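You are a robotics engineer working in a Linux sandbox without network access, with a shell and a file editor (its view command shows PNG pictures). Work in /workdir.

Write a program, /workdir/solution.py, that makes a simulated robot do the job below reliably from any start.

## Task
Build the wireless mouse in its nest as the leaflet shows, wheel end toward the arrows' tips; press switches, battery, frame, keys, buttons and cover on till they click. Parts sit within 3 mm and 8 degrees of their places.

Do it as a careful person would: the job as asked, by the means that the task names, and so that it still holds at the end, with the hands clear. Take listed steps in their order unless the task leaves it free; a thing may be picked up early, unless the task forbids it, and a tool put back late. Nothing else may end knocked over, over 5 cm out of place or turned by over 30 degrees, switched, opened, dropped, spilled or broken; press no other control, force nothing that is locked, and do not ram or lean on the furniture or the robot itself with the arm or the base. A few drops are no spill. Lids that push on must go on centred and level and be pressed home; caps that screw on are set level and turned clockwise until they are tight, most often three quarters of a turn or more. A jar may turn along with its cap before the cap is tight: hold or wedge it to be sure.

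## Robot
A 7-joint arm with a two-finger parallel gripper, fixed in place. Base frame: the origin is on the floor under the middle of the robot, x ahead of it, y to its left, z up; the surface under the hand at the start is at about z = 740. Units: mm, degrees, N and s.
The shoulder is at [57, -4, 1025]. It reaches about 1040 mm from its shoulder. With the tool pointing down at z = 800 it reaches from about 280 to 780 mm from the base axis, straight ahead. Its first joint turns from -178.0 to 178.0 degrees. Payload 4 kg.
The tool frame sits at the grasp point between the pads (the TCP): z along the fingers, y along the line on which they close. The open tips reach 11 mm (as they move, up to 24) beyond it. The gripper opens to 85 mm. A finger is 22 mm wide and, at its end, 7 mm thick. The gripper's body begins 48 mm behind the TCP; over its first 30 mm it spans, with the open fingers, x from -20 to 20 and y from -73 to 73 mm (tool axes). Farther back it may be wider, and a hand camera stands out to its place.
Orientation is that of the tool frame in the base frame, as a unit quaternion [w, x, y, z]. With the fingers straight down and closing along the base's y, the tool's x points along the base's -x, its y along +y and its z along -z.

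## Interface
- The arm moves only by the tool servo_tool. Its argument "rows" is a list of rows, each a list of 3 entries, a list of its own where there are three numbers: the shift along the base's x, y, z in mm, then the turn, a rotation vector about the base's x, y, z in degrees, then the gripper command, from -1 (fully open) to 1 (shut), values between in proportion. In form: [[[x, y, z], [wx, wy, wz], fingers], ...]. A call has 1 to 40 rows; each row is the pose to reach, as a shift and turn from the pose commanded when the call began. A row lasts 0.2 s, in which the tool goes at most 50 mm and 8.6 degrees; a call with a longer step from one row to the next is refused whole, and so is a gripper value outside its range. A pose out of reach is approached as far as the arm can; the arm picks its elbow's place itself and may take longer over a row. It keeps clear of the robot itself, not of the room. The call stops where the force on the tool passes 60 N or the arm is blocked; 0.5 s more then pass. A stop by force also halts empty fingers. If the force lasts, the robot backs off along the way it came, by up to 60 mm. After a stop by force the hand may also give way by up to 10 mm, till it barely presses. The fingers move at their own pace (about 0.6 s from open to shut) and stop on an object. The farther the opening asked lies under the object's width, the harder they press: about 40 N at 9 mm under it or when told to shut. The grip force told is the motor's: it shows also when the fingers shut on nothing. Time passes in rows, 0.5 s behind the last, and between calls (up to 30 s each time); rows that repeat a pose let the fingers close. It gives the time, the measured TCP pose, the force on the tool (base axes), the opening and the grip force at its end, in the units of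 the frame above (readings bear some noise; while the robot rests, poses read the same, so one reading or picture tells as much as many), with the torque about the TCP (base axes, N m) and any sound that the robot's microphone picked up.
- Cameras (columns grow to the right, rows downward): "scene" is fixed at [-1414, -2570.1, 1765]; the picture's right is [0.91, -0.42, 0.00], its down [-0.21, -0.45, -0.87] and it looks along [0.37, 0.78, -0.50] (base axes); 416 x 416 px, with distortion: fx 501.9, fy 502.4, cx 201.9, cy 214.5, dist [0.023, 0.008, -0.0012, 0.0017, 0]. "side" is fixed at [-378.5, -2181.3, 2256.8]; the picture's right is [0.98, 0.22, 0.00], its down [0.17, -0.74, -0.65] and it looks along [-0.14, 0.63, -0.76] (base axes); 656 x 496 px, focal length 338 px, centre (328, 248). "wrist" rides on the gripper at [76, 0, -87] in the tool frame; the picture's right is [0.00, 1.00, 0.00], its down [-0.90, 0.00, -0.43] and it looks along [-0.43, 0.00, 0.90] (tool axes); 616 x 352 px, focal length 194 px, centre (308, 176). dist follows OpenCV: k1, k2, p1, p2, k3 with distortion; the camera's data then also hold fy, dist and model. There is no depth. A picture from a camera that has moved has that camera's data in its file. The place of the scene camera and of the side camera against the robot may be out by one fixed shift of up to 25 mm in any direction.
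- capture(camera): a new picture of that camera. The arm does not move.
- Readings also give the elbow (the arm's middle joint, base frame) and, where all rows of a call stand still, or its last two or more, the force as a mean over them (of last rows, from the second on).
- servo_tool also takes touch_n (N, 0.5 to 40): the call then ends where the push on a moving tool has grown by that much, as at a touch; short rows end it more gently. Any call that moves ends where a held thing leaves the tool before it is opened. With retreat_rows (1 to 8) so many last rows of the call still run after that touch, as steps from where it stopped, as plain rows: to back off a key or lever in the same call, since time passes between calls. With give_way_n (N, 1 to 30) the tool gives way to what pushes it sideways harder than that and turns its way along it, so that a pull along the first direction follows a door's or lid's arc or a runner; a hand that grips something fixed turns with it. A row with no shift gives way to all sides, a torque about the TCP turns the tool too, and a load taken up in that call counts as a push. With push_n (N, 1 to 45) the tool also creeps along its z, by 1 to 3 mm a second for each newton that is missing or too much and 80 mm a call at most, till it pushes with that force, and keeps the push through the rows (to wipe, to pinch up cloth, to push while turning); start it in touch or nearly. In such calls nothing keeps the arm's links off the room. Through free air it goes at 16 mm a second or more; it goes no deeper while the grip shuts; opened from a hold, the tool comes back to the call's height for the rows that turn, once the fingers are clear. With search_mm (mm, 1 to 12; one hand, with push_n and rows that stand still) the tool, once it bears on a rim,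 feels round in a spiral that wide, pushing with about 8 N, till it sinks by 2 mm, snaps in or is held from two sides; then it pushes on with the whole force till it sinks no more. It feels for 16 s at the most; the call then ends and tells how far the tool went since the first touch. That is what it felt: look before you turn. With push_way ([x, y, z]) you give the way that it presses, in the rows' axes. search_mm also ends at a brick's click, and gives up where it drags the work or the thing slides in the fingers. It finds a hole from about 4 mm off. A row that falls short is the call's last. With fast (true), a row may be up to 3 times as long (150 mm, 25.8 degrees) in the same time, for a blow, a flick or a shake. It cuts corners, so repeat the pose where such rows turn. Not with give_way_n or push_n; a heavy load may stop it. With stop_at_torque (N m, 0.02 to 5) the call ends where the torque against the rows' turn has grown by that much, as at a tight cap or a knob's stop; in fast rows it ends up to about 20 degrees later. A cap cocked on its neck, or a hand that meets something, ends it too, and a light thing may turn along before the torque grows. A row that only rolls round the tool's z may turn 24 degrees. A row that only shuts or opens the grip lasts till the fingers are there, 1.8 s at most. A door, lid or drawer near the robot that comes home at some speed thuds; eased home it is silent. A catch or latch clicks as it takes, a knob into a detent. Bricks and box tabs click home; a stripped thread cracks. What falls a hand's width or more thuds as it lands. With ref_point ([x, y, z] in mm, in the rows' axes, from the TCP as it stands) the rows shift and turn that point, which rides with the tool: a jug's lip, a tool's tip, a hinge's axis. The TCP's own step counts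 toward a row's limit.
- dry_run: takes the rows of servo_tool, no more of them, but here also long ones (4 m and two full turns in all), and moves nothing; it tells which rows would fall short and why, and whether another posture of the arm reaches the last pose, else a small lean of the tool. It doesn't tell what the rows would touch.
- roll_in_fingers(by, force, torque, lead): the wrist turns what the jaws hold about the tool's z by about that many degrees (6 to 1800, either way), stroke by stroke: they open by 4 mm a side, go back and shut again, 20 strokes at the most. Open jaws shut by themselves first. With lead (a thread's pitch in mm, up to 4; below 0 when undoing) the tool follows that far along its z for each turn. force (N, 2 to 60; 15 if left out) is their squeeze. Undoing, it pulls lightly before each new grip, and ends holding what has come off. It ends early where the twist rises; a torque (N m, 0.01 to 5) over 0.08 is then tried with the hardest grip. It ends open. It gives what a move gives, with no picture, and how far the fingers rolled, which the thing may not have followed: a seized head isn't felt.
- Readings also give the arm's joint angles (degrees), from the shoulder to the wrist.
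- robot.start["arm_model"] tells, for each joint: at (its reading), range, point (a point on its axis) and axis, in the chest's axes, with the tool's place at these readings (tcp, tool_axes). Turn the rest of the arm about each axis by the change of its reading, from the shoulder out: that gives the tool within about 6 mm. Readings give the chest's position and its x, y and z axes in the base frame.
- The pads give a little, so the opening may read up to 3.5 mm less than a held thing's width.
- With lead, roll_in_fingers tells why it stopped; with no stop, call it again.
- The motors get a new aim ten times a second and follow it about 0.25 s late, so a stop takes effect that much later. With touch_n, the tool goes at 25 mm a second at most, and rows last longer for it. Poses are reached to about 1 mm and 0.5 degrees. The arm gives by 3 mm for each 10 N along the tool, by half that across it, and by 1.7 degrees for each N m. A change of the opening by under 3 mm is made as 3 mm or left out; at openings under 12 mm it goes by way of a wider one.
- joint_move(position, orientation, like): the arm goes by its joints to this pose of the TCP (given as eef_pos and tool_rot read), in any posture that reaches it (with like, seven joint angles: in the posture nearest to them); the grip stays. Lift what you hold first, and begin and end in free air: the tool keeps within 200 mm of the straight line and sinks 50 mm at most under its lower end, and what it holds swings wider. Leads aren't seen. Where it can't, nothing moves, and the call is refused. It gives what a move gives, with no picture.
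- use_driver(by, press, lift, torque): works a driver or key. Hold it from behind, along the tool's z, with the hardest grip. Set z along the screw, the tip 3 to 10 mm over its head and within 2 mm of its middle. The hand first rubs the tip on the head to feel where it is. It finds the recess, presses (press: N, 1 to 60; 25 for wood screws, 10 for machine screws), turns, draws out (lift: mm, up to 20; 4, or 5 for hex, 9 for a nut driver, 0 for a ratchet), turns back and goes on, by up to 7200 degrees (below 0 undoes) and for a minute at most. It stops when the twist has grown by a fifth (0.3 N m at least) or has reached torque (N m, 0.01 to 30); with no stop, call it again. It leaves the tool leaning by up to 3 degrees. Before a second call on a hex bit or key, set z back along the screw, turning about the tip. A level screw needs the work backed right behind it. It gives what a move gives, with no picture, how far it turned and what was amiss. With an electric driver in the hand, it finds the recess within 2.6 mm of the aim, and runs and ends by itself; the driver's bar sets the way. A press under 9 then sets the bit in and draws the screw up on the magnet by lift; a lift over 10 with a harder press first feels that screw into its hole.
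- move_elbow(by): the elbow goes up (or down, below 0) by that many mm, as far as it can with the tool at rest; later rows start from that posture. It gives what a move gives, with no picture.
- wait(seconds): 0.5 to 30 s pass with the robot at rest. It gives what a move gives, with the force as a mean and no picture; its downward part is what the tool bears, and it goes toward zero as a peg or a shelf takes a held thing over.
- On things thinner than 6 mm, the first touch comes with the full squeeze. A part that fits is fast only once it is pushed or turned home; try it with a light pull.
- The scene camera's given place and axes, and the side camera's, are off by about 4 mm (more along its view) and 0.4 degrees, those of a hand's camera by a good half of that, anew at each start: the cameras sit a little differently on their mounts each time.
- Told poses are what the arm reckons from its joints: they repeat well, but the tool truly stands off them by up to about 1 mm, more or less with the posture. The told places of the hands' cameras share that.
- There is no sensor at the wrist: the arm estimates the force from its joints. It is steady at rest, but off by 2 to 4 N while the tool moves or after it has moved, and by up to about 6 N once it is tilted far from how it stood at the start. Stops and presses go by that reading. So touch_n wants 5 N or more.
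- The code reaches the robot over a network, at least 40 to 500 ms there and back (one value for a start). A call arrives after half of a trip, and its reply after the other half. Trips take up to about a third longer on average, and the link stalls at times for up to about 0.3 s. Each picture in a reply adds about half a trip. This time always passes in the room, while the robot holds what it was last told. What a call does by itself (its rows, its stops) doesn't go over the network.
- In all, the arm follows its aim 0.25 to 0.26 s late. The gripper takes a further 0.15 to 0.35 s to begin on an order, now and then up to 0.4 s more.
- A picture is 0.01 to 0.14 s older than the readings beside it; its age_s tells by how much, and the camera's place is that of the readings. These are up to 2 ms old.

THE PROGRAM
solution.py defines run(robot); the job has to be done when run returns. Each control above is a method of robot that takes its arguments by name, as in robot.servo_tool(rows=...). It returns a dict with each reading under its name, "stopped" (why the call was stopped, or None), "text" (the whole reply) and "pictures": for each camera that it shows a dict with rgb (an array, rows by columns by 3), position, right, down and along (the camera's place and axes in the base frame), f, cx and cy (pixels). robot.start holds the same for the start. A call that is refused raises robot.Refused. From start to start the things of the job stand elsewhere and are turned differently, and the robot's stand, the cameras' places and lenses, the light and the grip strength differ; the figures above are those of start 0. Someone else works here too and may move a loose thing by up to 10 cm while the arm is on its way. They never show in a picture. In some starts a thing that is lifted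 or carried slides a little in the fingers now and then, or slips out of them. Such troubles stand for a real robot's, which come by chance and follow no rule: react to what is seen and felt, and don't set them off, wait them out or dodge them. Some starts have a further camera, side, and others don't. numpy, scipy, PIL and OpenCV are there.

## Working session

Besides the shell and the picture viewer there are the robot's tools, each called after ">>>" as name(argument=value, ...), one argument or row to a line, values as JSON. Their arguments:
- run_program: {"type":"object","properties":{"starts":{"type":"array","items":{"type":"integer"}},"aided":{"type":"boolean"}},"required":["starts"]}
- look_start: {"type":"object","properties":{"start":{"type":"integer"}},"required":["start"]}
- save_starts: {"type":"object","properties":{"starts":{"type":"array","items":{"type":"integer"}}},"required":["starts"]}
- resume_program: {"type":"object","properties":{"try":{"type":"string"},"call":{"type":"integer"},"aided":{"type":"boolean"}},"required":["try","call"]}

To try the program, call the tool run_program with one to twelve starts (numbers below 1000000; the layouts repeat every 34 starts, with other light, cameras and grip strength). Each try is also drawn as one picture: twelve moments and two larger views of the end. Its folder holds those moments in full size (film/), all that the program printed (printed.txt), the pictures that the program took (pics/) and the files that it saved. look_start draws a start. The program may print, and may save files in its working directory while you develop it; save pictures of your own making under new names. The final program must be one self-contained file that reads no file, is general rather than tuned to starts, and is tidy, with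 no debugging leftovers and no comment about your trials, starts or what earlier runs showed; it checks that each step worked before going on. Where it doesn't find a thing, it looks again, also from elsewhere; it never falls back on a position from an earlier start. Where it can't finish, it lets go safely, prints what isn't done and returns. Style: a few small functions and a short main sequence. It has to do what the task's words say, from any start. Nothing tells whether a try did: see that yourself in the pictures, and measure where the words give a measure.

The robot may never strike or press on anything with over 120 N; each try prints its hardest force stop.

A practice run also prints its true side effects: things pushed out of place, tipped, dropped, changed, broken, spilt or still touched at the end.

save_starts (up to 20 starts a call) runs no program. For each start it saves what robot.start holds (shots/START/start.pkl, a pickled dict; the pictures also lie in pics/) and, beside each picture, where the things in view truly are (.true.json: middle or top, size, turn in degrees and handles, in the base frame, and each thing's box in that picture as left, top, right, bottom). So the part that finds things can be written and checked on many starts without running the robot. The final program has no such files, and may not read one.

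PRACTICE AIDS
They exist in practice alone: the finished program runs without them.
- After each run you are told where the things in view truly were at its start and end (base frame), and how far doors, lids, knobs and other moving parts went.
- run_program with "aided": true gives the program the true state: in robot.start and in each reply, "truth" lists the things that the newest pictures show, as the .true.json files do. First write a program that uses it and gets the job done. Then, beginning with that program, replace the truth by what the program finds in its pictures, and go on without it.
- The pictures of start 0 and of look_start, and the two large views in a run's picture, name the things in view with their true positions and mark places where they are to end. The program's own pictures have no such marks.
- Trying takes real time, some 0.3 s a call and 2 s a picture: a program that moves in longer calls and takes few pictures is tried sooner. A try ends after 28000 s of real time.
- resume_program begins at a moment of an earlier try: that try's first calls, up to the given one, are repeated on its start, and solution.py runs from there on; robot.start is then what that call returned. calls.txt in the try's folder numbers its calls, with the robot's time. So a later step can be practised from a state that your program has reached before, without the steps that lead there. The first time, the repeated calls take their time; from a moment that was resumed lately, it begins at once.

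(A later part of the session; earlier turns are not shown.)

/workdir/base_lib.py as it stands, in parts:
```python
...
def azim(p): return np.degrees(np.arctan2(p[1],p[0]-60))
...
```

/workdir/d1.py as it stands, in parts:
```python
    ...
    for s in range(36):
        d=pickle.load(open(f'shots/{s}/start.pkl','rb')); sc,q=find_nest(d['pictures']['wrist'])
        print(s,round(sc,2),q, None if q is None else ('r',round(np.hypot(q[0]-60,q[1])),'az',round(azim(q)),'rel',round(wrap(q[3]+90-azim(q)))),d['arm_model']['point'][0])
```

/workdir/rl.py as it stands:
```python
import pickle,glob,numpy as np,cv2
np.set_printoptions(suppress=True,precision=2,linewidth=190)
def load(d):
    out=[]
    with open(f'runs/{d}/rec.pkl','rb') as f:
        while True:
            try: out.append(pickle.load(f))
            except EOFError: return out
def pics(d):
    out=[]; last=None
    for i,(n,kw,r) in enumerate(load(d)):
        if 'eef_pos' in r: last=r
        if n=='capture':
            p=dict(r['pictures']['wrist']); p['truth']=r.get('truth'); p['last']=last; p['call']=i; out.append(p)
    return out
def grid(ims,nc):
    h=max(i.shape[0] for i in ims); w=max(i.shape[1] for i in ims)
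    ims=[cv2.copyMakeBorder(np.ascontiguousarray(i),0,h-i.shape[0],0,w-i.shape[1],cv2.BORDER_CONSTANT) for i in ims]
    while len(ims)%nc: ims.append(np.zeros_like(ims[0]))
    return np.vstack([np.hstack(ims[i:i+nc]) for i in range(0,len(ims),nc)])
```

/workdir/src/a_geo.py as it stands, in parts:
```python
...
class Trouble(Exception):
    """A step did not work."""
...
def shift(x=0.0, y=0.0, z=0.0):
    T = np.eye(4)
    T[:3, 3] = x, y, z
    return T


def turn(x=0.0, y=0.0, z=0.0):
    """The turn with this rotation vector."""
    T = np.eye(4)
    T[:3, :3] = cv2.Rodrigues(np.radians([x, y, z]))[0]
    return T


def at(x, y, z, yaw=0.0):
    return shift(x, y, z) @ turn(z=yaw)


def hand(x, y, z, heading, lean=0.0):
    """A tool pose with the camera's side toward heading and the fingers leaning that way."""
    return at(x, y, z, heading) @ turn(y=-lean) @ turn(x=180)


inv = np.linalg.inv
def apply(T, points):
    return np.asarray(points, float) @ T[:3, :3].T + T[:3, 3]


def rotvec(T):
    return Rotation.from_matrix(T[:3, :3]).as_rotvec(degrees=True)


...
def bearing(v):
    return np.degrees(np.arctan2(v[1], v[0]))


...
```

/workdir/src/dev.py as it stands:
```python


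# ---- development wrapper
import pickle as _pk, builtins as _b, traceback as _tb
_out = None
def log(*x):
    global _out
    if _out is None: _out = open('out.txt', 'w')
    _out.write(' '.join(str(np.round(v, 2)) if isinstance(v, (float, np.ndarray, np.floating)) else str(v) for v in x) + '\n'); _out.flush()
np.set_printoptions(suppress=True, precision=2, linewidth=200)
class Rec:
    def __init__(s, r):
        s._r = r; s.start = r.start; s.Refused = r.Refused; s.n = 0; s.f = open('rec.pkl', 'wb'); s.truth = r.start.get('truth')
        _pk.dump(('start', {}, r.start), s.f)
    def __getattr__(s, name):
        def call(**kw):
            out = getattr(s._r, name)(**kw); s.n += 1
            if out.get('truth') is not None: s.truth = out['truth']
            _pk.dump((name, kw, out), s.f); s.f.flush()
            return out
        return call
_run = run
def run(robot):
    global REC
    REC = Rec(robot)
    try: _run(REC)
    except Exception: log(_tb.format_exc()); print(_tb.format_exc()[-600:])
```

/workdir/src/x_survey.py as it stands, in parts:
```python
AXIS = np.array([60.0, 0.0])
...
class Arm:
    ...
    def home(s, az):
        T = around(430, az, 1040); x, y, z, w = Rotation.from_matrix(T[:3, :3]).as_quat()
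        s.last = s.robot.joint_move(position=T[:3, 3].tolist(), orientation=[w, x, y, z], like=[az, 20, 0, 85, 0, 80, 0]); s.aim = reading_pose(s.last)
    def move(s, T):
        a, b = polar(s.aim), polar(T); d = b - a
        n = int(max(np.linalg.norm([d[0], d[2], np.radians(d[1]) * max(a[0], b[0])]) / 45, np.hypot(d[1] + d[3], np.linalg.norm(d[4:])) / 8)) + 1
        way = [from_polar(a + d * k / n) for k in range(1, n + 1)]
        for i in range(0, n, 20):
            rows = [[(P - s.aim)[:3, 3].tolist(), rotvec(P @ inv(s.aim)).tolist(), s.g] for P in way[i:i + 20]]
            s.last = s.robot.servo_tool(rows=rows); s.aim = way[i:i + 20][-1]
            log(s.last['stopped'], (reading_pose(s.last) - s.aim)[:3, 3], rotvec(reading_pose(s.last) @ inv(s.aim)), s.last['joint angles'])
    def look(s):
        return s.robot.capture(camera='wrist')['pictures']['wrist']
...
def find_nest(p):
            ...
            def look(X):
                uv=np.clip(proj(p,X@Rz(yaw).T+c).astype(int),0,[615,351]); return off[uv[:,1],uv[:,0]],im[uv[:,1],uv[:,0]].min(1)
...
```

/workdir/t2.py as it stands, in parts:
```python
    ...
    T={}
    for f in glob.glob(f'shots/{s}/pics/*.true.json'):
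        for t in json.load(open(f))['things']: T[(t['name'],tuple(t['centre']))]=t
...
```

View /workdir/v/a.png

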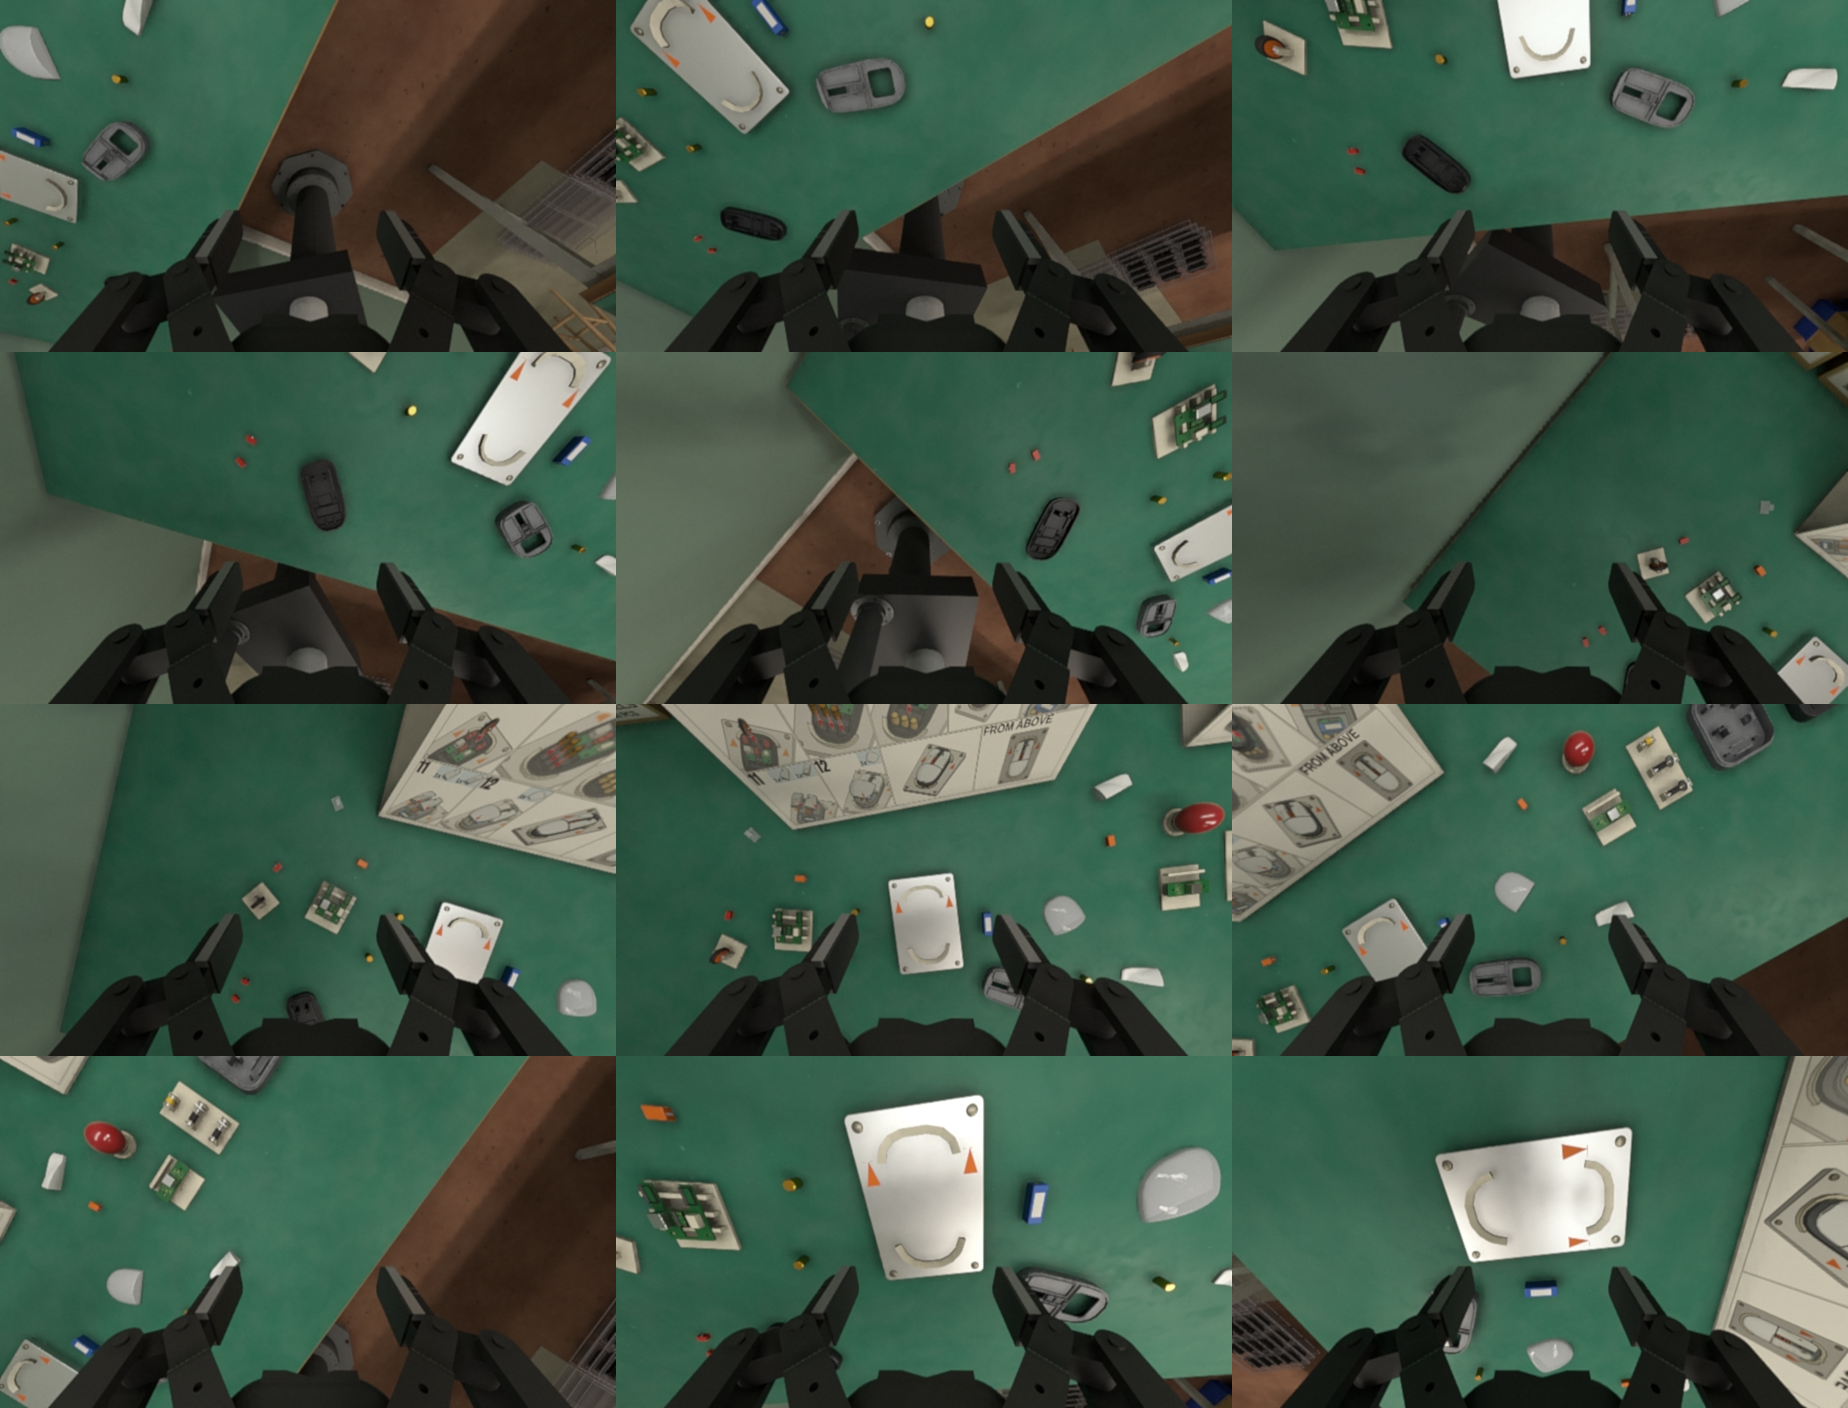

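```bash
cd /workdir && cat > t3.py <<'E'
from rl import *
import collections
exec(open('src/a_geo.py').read())
def onplane(p,uv,z):
    d=np.c_[(np.asarray(uv,float)+.5-[308,176])/p['f'],np.ones(len(uv))]@np.stack([p['right'],p['down'],p['along']])
    return p['position']+d*((z-p['position'][2])/d[:,2:])
def proj(pic,P):
    d=np.asarray(P,float)-pic['position']; z=d@pic['along']
    return np.stack([pic['cx']+pic['f']*(d@pic['right'])/z, pic['cy']+pic['f']*(d@pic['down'])/z],-1)
def prep(rgb):
    im=cv2.GaussianBlur(rgb.astype(np.float32),(0,0),0.6)+4
    ch=im[...,::2]/im[...,1:2]
    green=(ch[...,0]<.68)&(ch[...,1]>.6)&(ch[...,1]<1)&(im[...,1]>45)
    tab=np.median(im[green],0); n=im/tab*[.45,1,.78]
    return n,np.linalg.norm(n[...,::2]/n[...,1:2]-[.45,.78],axis=2),tab
rows=collections.defaultdict(list)
for d in sorted(glob.glob('runs/009_*')):
    d=d[5:]; P=pics(d); T={}
    for p in P:
        for t in p['truth']: T[(t['name'],tuple(t['centre']))]=t
    cnt=collections.Counter(n for n,c in T)
    tabs=[]
    for p in P[-14:-4]:
        n,off,tab=prep(p['rgb']); tabs.append(tab)
        k,lab,st,cen=cv2.connectedComponentsWithStats((off>.17).astype(np.uint8))
        for i in range(1,k):
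            x,y,w,h,a=st[i]
            if a<6 or a>9000 or x==0 or y==0 or x+w==616 or y+h==352: continue
            vu=np.argwhere(lab==i); W=onplane(p,vu[:,::-1],746); c=W.mean(0)
            depth=(c-p['position'])@p['along']; H=p['position'][2]-746; tan=np.linalg.norm((c-p['position'])[:2])/H
            if tan>1.1 or depth<0: continue
            area=a*depth**3/H/p['f']**2
            best=min(T,key=lambda t:np.hypot(*(np.array(t[1])-c)[:2])); name=best[0] if np.hypot(*(np.array(best[1])-c)[:2])<16 else 'other'
            col=n[vu[:,0],vu[:,1]]; o=off[vu[:,0],vu[:,1]]; core=col[o>=np.percentile(o,50)].mean(0)
            ev=np.sqrt(np.maximum(np.linalg.eigvalsh(np.cov(W[:,:2].T)),0)*12)
            rows[name].append([area,ev[1],ev[0],core[0]/core[1],core[2]/core[1],core[1],np.median(col[:,1])])
    print(d,np.mean(tabs,0),{k:v for k,v in cnt.items() if 'mouse' not in k and 'rest' not in k and v!={'brass weight':3,'micro switch':3,'speed key':2}.get(k,1)},len(T))
for k,v in rows.items():
    v=np.array(v); print('%-20s %3d'%(k,len(v)),' '.join('%s[%.2f %.2f %.2f]'%(nm,*np.percentile(v[:,j],[1,50,99])) if j>2 else '%s[%d %d %d]'%(nm,*np.percentile(v[:,j],[1,50,99])) for j,nm in enumerate(['A','L','W','r','b','g','gm'])))
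E
python t3.py
```

```text
009_start0 [ 58.42 110.39  94.8 ] {'encoder roller': 2} 28
009_start10 [ 59.55 106.05  88.8 ] {'encoder roller': 2} 25
009_start12 [ 78.1  134.86 105.04] {'encoder roller': 2} 30
009_start15 [ 56.54 100.62  76.37] {'encoder roller': 2} 26
009_start19 [ 65.95 116.59  96.42] {'encoder roller': 2} 30
009_start22 [ 63.09 115.73  92.77] {'encoder roller': 2} 29
009_start26 [ 65.39 117.34  97.05] {'encoder roller': 2} 28
009_start29 [ 58.47 109.24  94.57] {'encoder roller': 2} 29
009_start3 [ 61.29 114.15  99.63] {'encoder roller': 2} 30
009_start31 [54.5  98.09 77.18] {'encoder roller': 2} 29
009_start33 [ 75.97 134.59 108.66] {'stock pack': 2, 'encoder roller': 2} 29
009_start7 [ 68.07 118.66  98.84] {'encoder roller': 2} 29
palm cover            41 A[2773 3119 3627] L[54 56 64] W[50 53 55] r[0.78 0.81 0.83] b[0.95 0.96 0.97] g[1.51 1.62 1.85] gm[1.46 1.58 1.79]
speed key             69 A[234 304 356] L[18 20 24] W[12 14 17] r[1.10 1.31 1.46] b[0.46 0.56 0.67] g[0.86 1.01 1.21] gm[0.83 0.97 1.15]
brass weight         104 A[136 184 246] L[12 15 22] W[9 11 13] r[0.78 0.92 0.99] b[0.38 0.45 0.73] g[0.65 1.11 1.80] gm[0.71 1.00 1.38]
mouse frame           18 A[5295 5794 6423] L[109 112 119] W[60 61 65] r[0.77 0.80 0.83] b[0.96 0.98 0.98] g[0.84 0.99 1.15] gm[0.81 0.94 1.10]
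sensor lens           38 A[284 336 438] L[19 21 24] W[13 15 19] r[0.71 0.75 0.78] b[0.91 0.93 0.94] g[1.16 1.30 1.51] gm[1.11 1.24 1.39]
micro switch         105 A[166 227 286] L[15 17 19] W[9 12 15] r[1.20 1.61 2.21] b[0.78 0.84 0.89] g[0.44 0.67 1.04] gm[0.53 0.76 1.10]
right mouse button    26 A[1445 1600 2001] L[53 59 69] W[23 26 33] r[0.78 0.81 0.84] b[0.93 0.94 0.96] g[1.62 1.86 2.04] gm[1.56 1.82 2.02]
board rest            39 A[68 4128 4696] L[8 71 75] W[6 63 65] r[0.66 0.84 0.87] b[0.72 0.87 0.89] g[0.88 1.43 1.65] gm[0.78 1.17 1.47]
mouse bottom          29 A[5630 5968 6537] L[103 106 110] W[51 54 57] r[0.78 0.81 0.87] b[0.95 0.96 0.99] g[0.30 0.47 0.66] gm[0.32 0.48 0.69]
other                 38 A[9 1652 18132] L[3 40 163] W[2 25 110] r[0.39 0.79 2.40] b[0.53 0.89 0.99] g[0.39 1.30 2.24] gm[0.49 1.17 2.23]
scroll wheel          31 A[1955 2257 2448] L[44 47 52] W[43 46 47] r[0.82 0.89 0.97] b[0.80 0.85 0.88] g[1.03 1.16 1.41] gm[1.25 1.34 1.62]
left mouse button     33 A[1355 1563 2037] L[55 58 67] W[23 26 34] r[0.77 0.81 0.84] b[0.92 0.94 1.00] g[1.65 1.87 2.16] gm[1.56 1.82 2.09]
battery pack          33 A[686 823 1085] L[37 40 44] W[17 19 27] r[0.48 0.59 0.69] b[1.22 1.36 1.56] g[0.55 0.80 1.08] gm[0.75 0.90 1.06]
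red ball              15 A[2494 2684 3546] L[54 58 77] W[42 43 44] r[2.23 2.40 2.57] b[0.91 0.93 0.94] g[0.39 0.41 0.42] gm[0.46 0.50 0.56]
roller holder          7 A[6985 7063 7170] L[113 114 115] W[60 61 62] r[0.83 0.84 0.87] b[0.85 0.86 0.86] g[1.34 1.48 1.54] gm[1.42 1.50 1.59]
trackball board       14 A[3915 4102 4480] L[70 74 75] W[59 61 63] r[0.82 0.83 0.86] b[0.87 0.87 0.88] g[1.39 1.54 1.64] gm[1.16 1.38 1.43]
wheel stand            3 A[2312 2341 2371] L[49 50 51] W[45 46 46] r[0.83 0.92 0.95] b[0.81 0.83 0.84] g[1.07 1.09 1.09] gm[1.26 1.26 1.30]
encoder roller        13 A[6583 7020 7250] L[111 114 117] W[58 60 62] r[0.82 0.84 0.87] b[0.85 0.86 0.86] g[1.22 1.37 1.50] gm[1.41 1.49 1.60]
trackball base         1 A[11922 11922 11922] L[119 119 119] W[97 97 97] r[0.80 0.80 0.80] b[0.98 0.98 0.98] g[0.83 0.83 0.83] gm[0.88 0.88 0.88]
```

```bash
cd /workdir && cat > t4.py <<'E'
from d1 import *
zs=set(); far=[]
for s in range(36):
    d=pickle.load(open(f'shots/{s}/start.pkl','rb')); m=d['arm_model']; pt=np.array(m['point']); ax=np.array(m['axis'])
    if s<3: print(list(m),pt[[0,1,3,5,6]].tolist(),m['tcp'],d['chest position'],np.linalg.norm(pt[3]-pt[1]),np.linalg.norm(pt[5]-pt[3]),(np.array(m['tcp'])-pt[5])@ax[6],m['range'])
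    zs.add(round(d['chest position'][2]))
    T={}
    for f in glob.glob(f'shots/{s}/pics/*.true.json'):
        for t in json.load(open(f))['things']: T[(t['name'],tuple(t['centre']))]=t
    for (n,c),t in T.items():
        if n=='mouse bottom': zs.add(t['foot_top_z'][0])
        r=np.hypot(c[0]-60,c[1])
        if r>715 and s<34 and n.split()[0] not in('trackball','red','encoder','roller') and 'leaf' not in n and 'rest' not in n and 'stand' not in n: far.append((n.replace('mouse ',''),s,round(r),round(abs((t['yaw']+90-azim(c)+90)%180-90))))
print(zs); print(sorted(far))
L=[p for p in pickle.load(open('runs/007_start5/log.pkl','rb')) if p['name']=='finger']
print([p['gap'] for p in L])
ims=[cv2.resize((np.clip((p['rgb'][185:300,195:421]/255.)**.5*1.3,0,1)*255).astype(np.uint8)[...,::-1],None,fx=3.5,fy=3.5,interpolation=cv2.INTER_CUBIC) for p in (L[0],L[3],L[7],L[9])]
cv2.imwrite('v/a.png',grid(ims,2))
E
python t4.py
```

```text
['at', 'range', 'point', 'axis', 'slides', 'tcp', 'tool_axes'] [[60.0, 0.0, -128.4], [56.7, -4.2, 0.0], [192.9, -117.6, 381.7], [409.8, 108.8, 358.2], [409.8, 109.1, 190.8]] [409.8, 109.3, 48.7] [-0.0, 0.2, 1024.8] 420.83831812229266 314.4118636438517 -309.50055 [[-175.0, 175.0], [-126.0, 126.0], [-175.0, 175.0], [2.0, 145.0], [-175.0, 175.0], [-117.0, 117.0], [-175.0, 175.0]]
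['at', 'range', 'point', 'axis', 'slides', 'tcp', 'tool_axes'] [[60.0, 0.0, -128.4], [64.7, 2.7, 0.0], [207.4, -236.7, 315.4], [444.1, -32.8, 351.2], [444.1, -32.6, 183.7]] [444.3, -32.6, 41.7] [0.1, -0.0, 1024.8] 420.89524825067815 314.4578509116921 -309.50026 [[-175.0, 175.0], [-126.0, 126.0], [-175.0, 175.0], [2.0, 145.0], [-175.0, 175.0], [-117.0, 117.0], [-175.0, 175.0]]
['at', 'range', 'point', 'axis', 'slides', 'tcp', 'tool_axes'] [[60.0, 0.0, -128.4], [64.4, 3.0, 0.0], [229.2, -227.8, 311.0], [459.5, -13.8, 304.6], [459.6, -13.7, 137.2]] [459.7, -13.7, -4.9] [0.0, -0.0, 1025.0] 420.8903420132137 314.4440331760169 -309.5002 [[-175.0, 175.0], [-126.0, 126.0], [-175.0, 175.0], [2.0, 145.0], [-175.0, 175.0], [-117.0, 117.0], [-175.0, 175.0]]
{1025, 740.0}
[('battery pack', 0, 754, 73), ('battery pack', 3, 804, 7), ('battery pack', 8, 725, 45), ('battery pack', 22, 746, 28), ('battery pack', 33, 789, 36), ('board', 8, 715, 39), ('board', 12, 726, 39), ('board', 19, 763, 10), ('board', 30, 729, 28), ('bottom', 23, 792, 65), ('bottom', 27, 741, 28), ('brass weight', 2, 757, 28), ('brass weight', 18, 767, 79), ('frame', 8, 771, 68), ('frame', 18, 742, 7), ('left button', 3, 883, 77), ('left button', 21, 749, 8), ('left button', 31, 870, 42), ('micro switch', 19, 724, 37), ('micro switch', 22, 775, 35), ('micro switch', 25, 823, 46), ('micro switch', 26, 849, 53), ('palm cover', 12, 762, 76), ('palm cover', 18, 735, 30), ('right button', 7, 753, 71), ('right button', 11, 751, 30), ('right button', 25, 740, 20), ('right button', 27, 722, 57), ('right button', 29, 808, 58), ('scroll wheel', 26, 763, 87), ('sensor lens', 4, 731, 56), ('sensor lens', 25, 735, 31), ('sensor lens', 26, 888, 43), ('sensor lens', 28, 835, 2), ('speed key', 2, 726, 18), ('speed key', 18, 816, 33)]
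[85.1, 72.3, 59.2, 47.4, 34.6, 21.1, 12.5, 8.3, 3.2, 0.0]
```

View /workdir/v/a.png

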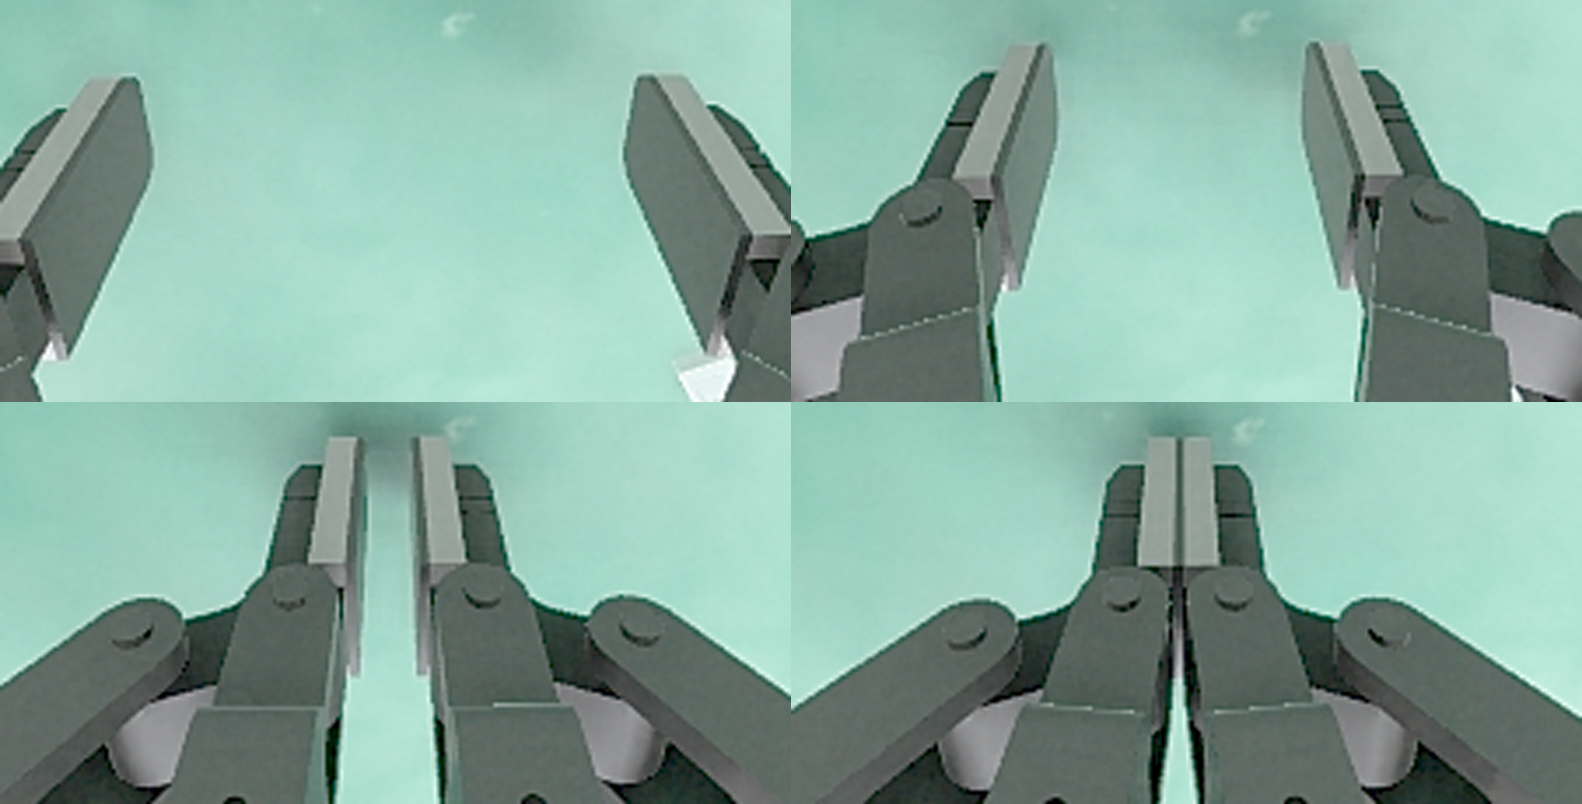

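```bash
cd /workdir
cat > src/b_shapes.py <<'E'


# ---------------------------------------------------------------- shapes

def rect(x, y, width, length):
    return np.array([[-1, -1], [1, -1], [1, 1], [-1, 1]]) * [width / 2, length / 2] + [x, y]


def disc(x, y, radius, corners=16):
    angles = np.arange(corners) * 2 * np.pi / corners
    return np.c_[np.cos(angles), np.sin(angles)] * radius + [x, y]


def both_sides(half):
    half = np.array(half, float)
    return np.r_[half, half[::-1] * [-1, 1, 1][:half.shape[1]]]


def level(outline, *heights):
    """The outline's corners at each of these heights."""
    return np.vstack([np.c_[outline, np.full(len(outline), z)] for z in heights])


def box(x, y, width, length, foot, top):
    return level(rect(x, y, width, length), foot, top)


class Shape:
    """Convex solids (sharp: all edges show; smooth: only the outline; blocks: they only hide) and flat marks."""

    def __init__(self, sharp=(), smooth=(), blocks=(), marks=()):
        solids = [*sharp, *smooth, *blocks]
        self.corners = np.vstack([*solids, *marks])
        self.hulls = [ConvexHull(solid) for solid in solids]
        up = np.array([0.0, 0.0, 1.0])
        edges = [(a, b, up, -up, False, -1) for mark in marks for a, b in zip(mark, np.roll(mark, 1, 0))]
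        for k, hull in enumerate(self.hulls[:len(sharp) + len(smooth)]):
            for (face, j), other in np.ndenumerate(hull.neighbors):
                n1, n2 = hull.equations[[face, other], :3]
                if other > face and n1 @ n2 < 0.99999:
                    ends = hull.points[np.delete(hull.simplices[face], j)]
                    edges.append((*ends, n1, n2, k < len(sharp) and n1 @ n2 < 0.7, k))
        samples = []
        for a, b, *rest in edges:
            length = np.linalg.norm(b - a)
            count = int(length / 1.3) + 1
            samples += [(a + (b - a) * (i + 0.5) / count, (b - a) / length, *rest) for i in range(count)]
        self.points, self.ways, self.n1, self.n2, self.sharp, self.owner = map(np.array, zip(*samples))

    def hides(self, points, eye, owner=-1):
        """Which of these points are hidden from the eye by the shape."""
        rays = eye - points
        hidden = np.zeros(len(points), bool)
        for k, hull in enumerate(self.hulls):
            height = points @ hull.equations[:, :3].T + hull.equations[:, 3] + 0.02
            slope = rays @ hull.equations[:, :3].T + 1e-9
            enter = np.where(slope < 0, -height / slope, 0).max(1)
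            leave = np.where(slope > 0, -height / slope, 1).min(1)
            hidden |= (leave > np.maximum(enter, 0)) & (owner != k)
        return hidden

    def edges(self, eye):
        """Points on the edges that show from the eye, and the edges' directions."""
        front1, front2 = (((eye - self.points) * n).sum(1) > 0 for n in (self.n1, self.n2))
        shown = np.flatnonzero((front1 != front2) | (front1 & self.sharp))
        shown = shown[~self.hides(self.points[shown], eye, self.owner[shown])]
        return self.points[shown], self.ways[shown]


def tip_depth(gap):
    """How far the finger tips reach beyond the TCP at this opening."""
    return np.sqrt(57.15 ** 2 - (gap / 2 - 5.6) ** 2) - 32.75


def finger_shape(gap):
    tip = tip_depth(gap)
    pads = [box(0, side * (gap / 2 + 3.5), 21.4, 7, tip - 37.5, tip) for side in (-1, 1)]
    links = [box(0, side * (gap / 2 + 11), 17, 8, tip - 45, tip - 8) for side in (-1, 1)]
    return Shape(smooth=pads, blocks=links + [box(0, 0, 42, 150, -70, tip - 36)])
E
cat > src/c_view.py <<'E'


# ---------------------------------------------------------------- pictures

MOUNT = shift(75.7, 0, -87) @ turn(y=-25.5) @ turn(z=90)    # the hand camera's nominal place on the tool
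MAT = np.array([0.45, 1.0, 0.78])                           # the table's green; colours are scaled to it


class View:
    """A picture of the hand camera, with the poses of the tool and the camera."""

    def __init__(self, picture, tool, mount, gap):
        self.rgb = picture["rgb"].astype(np.float32)
        self.focal, self.centre = picture["f"], np.array([picture["cx"], picture["cy"]]) - 0.5
        self.size = np.array(self.rgb.shape[1::-1])
        self.tool, self.camera, self.fingers = tool, tool @ mount, finger_shape(gap)
        soft = cv2.GaussianBlur(self.rgb, (0, 0), 0.6) + 4
        red, green, blue = soft[..., 0] / soft[..., 1], soft[..., 1], soft[..., 2] / soft[..., 1]
        mat = (red < 0.7) & (blue > 0.6) & (blue < 1) & (green > 45)
        self.colour = soft * MAT / (np.median(soft[mat], 0) if mat.any() else 110 * MAT)
        self.tint = self.colour[..., ::2] / self.colour[..., 1:2]
        self.thing = np.linalg.norm(self.tint - MAT[::2], axis=2) > 0.17
        gripper = np.zeros(green.shape, np.uint8)
        for hull in self.fingers.hulls:
            cv2.fillConvexPoly(gripper, cv2.convexHull(self.project(apply(tool, hull.points)).astype(np.int32)), 1)
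        self.open = cv2.dilate(gripper, np.ones((7, 7)), borderValue=1) == 0

    def project(self, points, camera=None):
        local = apply(inv(self.camera if camera is None else camera), points)
        return local[..., :2] / np.maximum(local[..., 2:], 1) * self.focal + self.centre

    def ground(self, pixels, z):
        """Where the rays through these pixels meet the level z."""
        rays = np.c_[(pixels - self.centre) / self.focal, np.ones(len(pixels))] @ self.camera[:3, :3].T
        eye = self.camera[:3, 3]
        return eye + rays * (z - eye[2]) / np.minimum(rays[:, 2:], -0.05)

    def read(self, layer, points):
        """A layer's values where these points show."""
        u, v = np.moveaxis(np.clip(np.rint(self.project(points)), 0, self.size - 1).astype(int), -1, 0)
        return layer[v, u]

    def match(self, shape, pose, others, reach):
        """Pairs a shape's edges with the picture's: (points, pixels found, normals, strengths)."""
        eye = self.camera[:3, 3]
        points, ways = shape.edges(apply(inv(pose), eye))
        for other, place in [*others, (self.fingers, self.tool)]:
            if other is not shape or place is not pose:
                shown = ~other.hides(apply(inv(place) @ pose, points), apply(inv(place), eye))
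                points, ways = points[shown], ways[shown]
        pixels = self.project(apply(pose, points))
        along = self.project(apply(pose, points + ways)) - pixels
        scale = np.linalg.norm(along, axis=1)
        keep = (pixels > 4).all(1) & (pixels < self.size - 5).all(1) & (scale > 0.25 * np.median(np.r_[scale, 0]))
        points, pixels, along = points[keep], pixels[keep], along[keep] / scale[keep, None]
        if not keep.any():
            raise Trouble("it is out of sight")
        normals = along[:, ::-1] * [-1, 1]
        steps = np.arange(-reach - 1, reach + 1.01, 0.25)
        lines = pixels[:, None] + steps[:, None] * normals[:, None]
        profile = sum(cv2.remap(self.rgb, (lines + s * along[:, None]).astype(np.float32), None, cv2.INTER_CUBIC)
                      for s in (-0.6, 0, 0.6)) / 3
        rise = np.linalg.norm(profile[:, 4:] - profile[:, :-4], axis=2)
        before, here, after, steps = rise[:, :-2], rise[:, 1:-1], rise[:, 2:], steps[3:-3]
        merit = (here >= before) * (here > after) * np.sqrt(here) * np.exp(-0.5 * (steps / (0.6 * reach)) ** 2)
        best = np.arange(len(merit)), merit.argmax(1)
        a, b, c = before[best], here[best], after[best]
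        offset = steps[best[1]] + np.clip(0.125 * (a - c) / np.minimum(a - 2 * b + c, -1e-6), -0.2, 0.2)
        strength = np.clip((b - 3) / (6 + 0.15 * profile.mean((1, 2))), 0, 1) * (merit[best] > 0)
        return points, pixels + offset[:, None] * normals, normals, strength


def align(scene, spread, reaches):
    """Finds the values that lay the models' edges on the pictures', and tells which share of them fits.

    scene(values) lists (view, camera, shape, pose, other bodies); spread is how far each value may be off zero.
    """
    values, spread = np.zeros(len(spread)), np.array(spread, float)
    for reach in reaches:
        pairs = []
        for view, camera, shape, pose, others in scene(values):
            view.camera = camera
            pairs.append(view.match(shape, pose, others, reach))

        def misfit(trial):
            return np.concatenate([((view.project(apply(pose, points), camera) - found) * normals).sum(1)
                                   for (view, camera, _, pose, _), (points, found, normals, _) in zip(scene(trial), pairs)])

        first, strength = misfit(values), np.concatenate([pair[3] for pair in pairs])
        slopes = np.stack([(misfit(values + nudge) - first) / 0.01 for nudge in 0.01 * np.eye(len(values))], 1)
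        step = np.zeros(len(values))
        for _ in range(6):
            weighted = slopes.T * strength / (1 + ((first + slopes @ step) / (0.3 * reach)) ** 2)
            step = -np.linalg.solve(weighted @ slopes + np.diag(spread ** -2), weighted @ first + values / spread ** 2)
        values = values + step
    return values, np.mean(strength * np.exp(-((first + slopes @ step) / 0.6) ** 2))


def nudged(pose, values, axes=np.eye(4)):
    """The pose, shifted along and turned about these axes through its own origin."""
    frame = axes.copy()
    frame[:3, 3] = pose[:3, 3]
    return frame @ shift(*values[:3]) @ turn(*values[3:6]) @ inv(frame) @ pose


def fit(shape, pose, views, spread, others=(), axes=np.eye(4), reaches=(4, 3, 2, 1.5, 1.25)):
    """The pose near the given one at which the shape fits the pictures, and how well (0 to 1)."""
    values, score = align(lambda v: [(view, view.camera, shape, nudged(pose, v, axes), others) for view in views],
                          spread, reaches)
    return nudged(pose, values, axes), score
E
cat > ld.py <<'E'
from rl import *
import sys
for _f in sorted(glob.glob('/workdir/src/[a-k]_*.py')): exec(compile(open(_f).read(),_f,'exec'))
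def told(p):
    T=shift(*p['position']); U,_,V=np.linalg.svd(np.stack([p['right'],p['down'],p['along']],1)); T[:3,:3]=U@V; return T
def reading_pose(r):
    w, x, y, z = r['tool_rot']
    T = shift(*r['eef_pos']); T[:3, :3] = Rotation.from_quat([x, y, z, w]).as_matrix(); return T
def views(P,mount=None):
    off=np.median([(told(p)@inv(MOUNT))[:3,3]-p['last']['eef_pos'] for p in P],0)
    return [View(p,shift(*-off)@told(p)@inv(MOUNT),MOUNT if mount is None else mount,p['last']['finger_gap']) for p in P]
def show(view,bodies,c,span,n=400,gamma=.8,gain=1.1,occl=()):
    eye=view.camera[:3,3]; c=np.array(c,float); a=c-eye; D=np.linalg.norm(a); a/=D
    r=view.camera[:3,0]; r=r-a*(r@a); r/=np.linalg.norm(r); d=np.cross(a,r)
    g=(np.arange(n)-n/2+.5)*span/n
    uv=view.project(c+g[None,:,None]*r+g[:,None,None]*d).astype(np.float32)
    im=np.ascontiguousarray((np.clip(gain*(np.clip(cv2.remap(view.rgb,uv,None,cv2.INTER_LANCZOS4),0,255)/255.)**gamma,0,1)*255).astype(np.uint8)[...,::-1])
    for k,(s,T) in enumerate(bodies):
        try: pts=view.match(s,T,[b for j,b in enumerate(bodies) if j!=k]+list(occl),1)[0]
        except Trouble: continue
        X=apply(T,pts)-eye
        for u,v in np.c_[X@r,X@d]/(X@a)[:,None]*D*n/span+n/2:
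            if 0<=u<n-1 and 0<=v<n-1: im[int(v):int(v)+2,int(u):int(u)+1]=[(255,0,255),(0,255,255),(255,255,0),(0,0,255)][k%4]
    return im
E
cat > t5.py <<'E'
from ld import *
import time
NEST=Shape(marks=[level(rect(0,0,103.1,154.9),0)]+[level([[s*41-6,24],[s*41+6,24],[s*41,44.1]],0) for s in(-1,1)])
for d in sorted(glob.glob('runs/009_*')):
    d=d[5:]; P=pics(d)
    E=np.array([(told(p)@inv(MOUNT))[:3,3]-p['last']['eef_pos'] for p in P]); W=np.array([rotvec(inv(reading_pose(p['last']))@told(p)@inv(MOUNT)) for p in P])
    q=np.array(open(f'runs/{d}/out.txt').read().split('nest')[1].split('[')[1].split(']')[0].split(),float)
    V=views(P)[-4:]; N=at(*q); t=time.time()
    x,sc=align(lambda v:[(w,w.tool@MOUNT@shift(*v[6:9])@turn(*v[9:]),NEST,nudged(N,v),()) for w in V],[20,20,5,.01,.01,20,3,3,3,1,1,1],(10,7,5,3,2,1.5,1.25,1.25))
    M=MOUNT@shift(*x[6:9])@turn(*x[9:]); N=nudged(N,x)
    for w in V: w.camera=w.tool@M
    per=[(fit(NEST,N,[w],[3,3,3,.01,.01,3],reaches=(1.5,1.25))[0]-N)[:3,3] for w in V]
    fv,fs=align(lambda v:[(w,w.camera,w.fingers,w.tool@shift(*v),[]) for w in V],[3,3,3],(4,3,2,1.5,1.25))
    print(d[9:],'off',E.mean(0),E.std(0),'cam',x[6:],'z %.2f sc %.2f'%(N[2,3],sc),'per',np.abs(per).max(0),'fing',fv,'%.2f'%fs,P[0]['f'])
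print(W.mean(0),W.std(0),time.time()-t)
cv2.imwrite('v/a.png',grid([show(w,[(NEST,N),(w.fingers,w.tool)],w.tool[:3,3],170,500) for w in V[:3]],3))
E
python t5.py
```

```text
0 off [-0.88  1.08  0.13] [0.27 0.43 0.2 ] cam [ 0.59  0.37  1.51 -0.13 -0.11  0.13] z 751.54 sc 0.84 per [0.26 0.11 0.18] fing [-0.48 -0.08 -0.52] 0.50 194.2
10 off [-0.91  0.85  0.26] [0.38 0.36 0.22] cam [1.93 2.05 1.63 0.11 0.31 0.14] z 753.41 sc 0.88 per [0.13 0.21 0.3 ] fing [ 0.87  1.06 -3.02] 0.37 194.2
12 off [0.42 1.28 0.19] [0.52 0.3  0.27] cam [-0.19 -0.11 -1.28  0.21  0.03  0.42] z 748.30 sc 0.82 per [0.08 0.13 0.26] fing [-2.29 -0.21  2.37] 0.75 194.2
15 off [-1.31  0.42  0.14] [0.23 0.33 0.26] cam [-0.47 -0.7  -0.21  0.02 -0.12  0.22] z 750.69 sc 0.83 per [0.11 0.19 0.42] fing [-0.56 -0.11  0.15] 0.58 194.2
19 off [ 1.11 -0.19  0.28] [0.19 0.19 0.17] cam [ 0.37  0.45  0.41  0.2  -0.24  0.25] z 752.79 sc 0.89 per [0.09 0.04 0.05] fing [ 1.13  0.66 -1.82] 0.35 194.2
22 off [-0.24  0.82  0.18] [0.31 0.2  0.18] cam [ 2.23 -1.51  0.3   0.    0.49 -0.38] z 753.08 sc 0.89 per [0.03 0.1  0.09] fing [ 1.03 -0.4  -1.11] 0.37 194.2
26 off [-0.04  1.21  0.22] [0.28 0.27 0.21] cam [ 2.74 -1.09  0.85  0.25  0.24 -0.09] z 753.04 sc 0.90 per [0.1  0.06 0.12] fing [ 0.23 -0.44 -1.33] 0.39 194.2
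29 off [1.22 0.49 0.15] [0.28 0.35 0.23] cam [-0.85  0.44 -1.01  0.1  -0.31  0.5 ] z 748.09 sc 0.89 per [0.18 0.11 0.29] fing [-1.33 -1.34  0.06] 0.89 194.2
3 off [-1.27  0.66  0.39] [0.17 0.36 0.21] cam [ 1.01  1.53 -0.3   0.22 -0.36  0.71] z 750.93 sc 0.83 per [0.15 0.1  0.36] fing [-0.51 -0.47 -0.88] 0.55 194.2
31 off [1.17 0.53 0.24] [0.36 0.3  0.47] cam [-0.35 -2.07  0.09 -0.03 -0.27 -0.26] z 750.95 sc 0.86 per [0.05 0.12 0.21] fing [-0.46  0.22 -0.07] 0.46 194.2
33 off [-0.34 -0.97  0.15] [0.2  0.29 0.14] cam [ 1.07 -1.7   0.81  0.22 -0.01  0.29] z 751.88 sc 0.85 per [0.14 0.13 0.13] fing [-0.38 -0.03 -0.78] 0.51 194.2
7 off [-0.94  0.02  0.05] [0.25 0.36 0.24] cam [ 1.11 -1.8   2.57 -0.05 -0.01 -0.22] z 755.05 sc 0.88 per [0.09 0.08 0.26] fing [ 1.85 -1.26 -1.97] 0.28 194.2
[-0.02  0.1   0.06] [0.09 0.08 0.06] 0.3577597141265869
```

```bash
cd /workdir && cat > t6.py <<'E'
from ld import *
for d in ['009_start12','009_start31']:
    P=pics(d)
    for p in P: print((told(p)@inv(MOUNT))[:3,3]-p['last']['eef_pos'],p['age_s'],end=' ')
    print()
import os
print(open('runs/009_start12/out.txt').read()[:1500])
print(open(sorted(glob.glob('runs/009_start12/pics/*.json'))[-1]).read()[:600])
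E
python t6.py
```

```text
[-0.12  1.16  0.11] 0.037 [-0.03  1.27 -0.22] 0.046 [0.22 1.22 0.49] 0.041 [0.33 1.31 0.1 ] 0.019 [0.9  1.28 0.41] 0.018 [0.67 0.83 0.15] 0.024 [1.94 0.52 0.74] 0.032 [ 0.44  1.75 -0.25] 0.024 [-0.32  1.57  0.01] 0.032 [0.2  1.37 0.03] 0.017 [0.34 1.4  0.37] 0.043 [0.36 1.17 0.1 ] 0.041 [0.46 1.44 0.1 ] 0.026 [0.52 1.6  0.52] 0.027 
[1.26 1.04 0.13] 0.026 [ 0.99 -0.05  0.19] 0.041 [0.83 0.54 1.25] 0.043 [1.34 0.37 0.27] 0.033 [1.53 0.77 0.28] 0.052 [ 1.41  0.62 -0.02] 0.051 [0.75 0.46 0.09] 0.027 [ 1.08  0.41 -0.02] 0.042 [ 0.95  0.58 -0.16] 0.037 [0.92 0.6  0.03] 0.042 [1.09 0.57 1.29] 0.024 [ 0.99  0.45 -0.14] 0.051 [ 1.06  0.02 -0.4 ] 0.022 [2.23 1.03 0.55] 0.051 
nest 1.0 [570.41 394.54 750.   -44.84]
None [-0.42 -0.84 -0.6 ] [ 0.39  0.29 -0.25] [-12.4, 22.0, 6.0, 97.7, -2.9, 60.7, 2.8]
None [-0.02  0.44  0.  ] [-0.26  0.32 -0.26] [7.7, 22.2, -4.2, 97.4, 2.0, 60.7, -2.1]
None [ 0.09 -1.28 -0.2 ] [ 0.07  0.15 -0.25] [26.8, 22.8, -14.5, 97.4, 6.1, 60.6, -5.8]
None [ 0.06 -1.07  0.3 ] [-0.13 -0.22 -0.02] [47.4, 23.9, -24.2, 97.3, 11.1, 61.1, -10.4]
None [-0.42 -1.21 -0.3 ] [-0.16 -0.16 -0.41] [68.7, 25.7, -33.0, 96.9, 15.7, 62.2, -15.3]
None [-0.25  0.01  0.  ] [-0.2   0.3  -0.19] [72.5, 42.8, -25.9, 69.6, 23.9, 50.4, -15.4]
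None [-1.15 -0.94 -0.9 ] [ 0.13  0.35 -0.24] [50.9, 41.6, -20.6, 70.5, 18.9, 48.6, -12.4]
None [-0.71  0.23  0.4 ] [ 0.32  0.08 -0.33] [28.8, 41.1, -16.9, 70.5, 15.6, 48.1, -10.5]
None [-0.24  0.01  0.2 ] [ 0.42  0.11 -0.28] [7.4, 40.5, -11.5, 70.6, 10.3, 47.7, -6.8]
None [ 0.45  0.55 -0.1 ] [ 0.37 -0.02 -0.03] [-13.7, 40.2, -5.9, 70.5, 5.0, 47.5, -3.3]
None [-1.27  1.06 -0.3 ] [-0.02 -0.23 -0.14] [-16.7, 22.1, -8.8, 98.1, 3.8, 59.9, -3.8]
None [ 0.37 -1.65 -0.3 ] [-0.07  0.22 -0.36] [29.6, 54.9, -17.9, 62.0, 16.0, 65.6, -9.6]
None [-0.   -0.46  0.  ] [ 0.05  0.1  -0.27] [22.4, 61.7, -35.6, 53.2, 32.3, 73.3, 75.9]
None [-0.18 -0.78  0.4 ] [ 0.09  0.13 -0.44] [23.2, 67.9, -47.9, 44.5, 44.1, 80.4, 147.3]
None [-0.58 -0.14 -0.3 ] [ 0.17  0.19 -0.41] [30.8, 60.3, -21.6, 50.8, 19.4, 71.8, -5.3]
None [-0.92 -1.02 -0.9 ] [ 0.16 -0.2  -0.42] [39.6, 56.7, -0.3, 55.2, 0.3, 67.9, -92.6]

{"position": [600.2, 354.5, 916.7], "right": [-0.7947, -0.607, -0.0059], "down": [-0.5502, 0.7161, 0.4295], "along": [-0.2565, 0.3446, -0.903], "f": 194.2, "cx": 308.0, "cy": 176.0, "age_s": 0.027}
```

```bash
cd /workdir && cat > src/x_dyn.py <<'E'
def run(robot):
    a = Arm(robot); sc, q = find_nest(robot.start['pictures']['wrist']); a.home(0)
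    r, az = np.hypot(*(q[:2] - AXIS)), bearing(q[:2] - AXIS)
    def err(): return (reading_pose(a.last) - a.aim)[:3, 3]
    def wait(t=.5): a.last = robot.wait(seconds=t); return err()
    def rows(R):
        a.last = robot.servo_tool(rows=[[list(map(float, v)), [0, 0, 0], a.g] for v in R]); a.aim = shift(*R[-1]) @ a.aim; return err()
    for rel, back, z, lean in ((0, 25, 830, 0), (0, 70, 795, 0), (90, 50, 800, 0), (170, 25, 830, 0), (170, 60, 795, 0), (-90, 50, 800, 0), (0, 25, 900, 0), (0, 70, 810, 25)):
        h = az + rel; c = q[:2] - np.array([np.cos(np.radians(h)), np.sin(np.radians(h))]) * back
        a.move(hand(*c, z, h, lean)); log(' settle', err(), wait(), wait(), wait(1)); a.look(); log(' after', wait())
    a.move(hand(*q[:2], 830, az)); wait()
    for ax in np.eye(3):
        p0 = reading_pose(a.last)[:3, 3]; out = []
        for s in [1] * 7 + [-1] * 9:
            rows([ax * .25 * s] * 2); out.append((reading_pose(a.last)[:3, 3] - p0) @ ax)
        log('steps', np.array(out))
    rng = np.random.default_rng(0)
    for k in range(6):
        a.move(hand(*(q[:2] + rng.uniform(-30, 30, 2)), 830, az + rng.uniform(-90, 90))); e0 = wait()
        e1 = rows([[0, 0, -z] for z in (5, 10, 15, 20, 20)]); e2 = rows([[0, 0, -z] for z in (2, 4, 6, 8, 8)]); e3 = rows([[0, 0, -z] for z in (1, 2, 3, 4, 4)])
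        e4 = rows([np.array([1, 1, 0]) * s for s in (2, -1.6, 1.2, -.8, .5, -.3, 0, 0)])
        log('down', e0, e1, e2, e3, 'dither', e4)
E
(cat src/a_geo.py; sed '/^def run/,$d' src/x_survey.py; cat src/x_dyn.py src/dev.py) > solution.py
```

```text
(no output)
```

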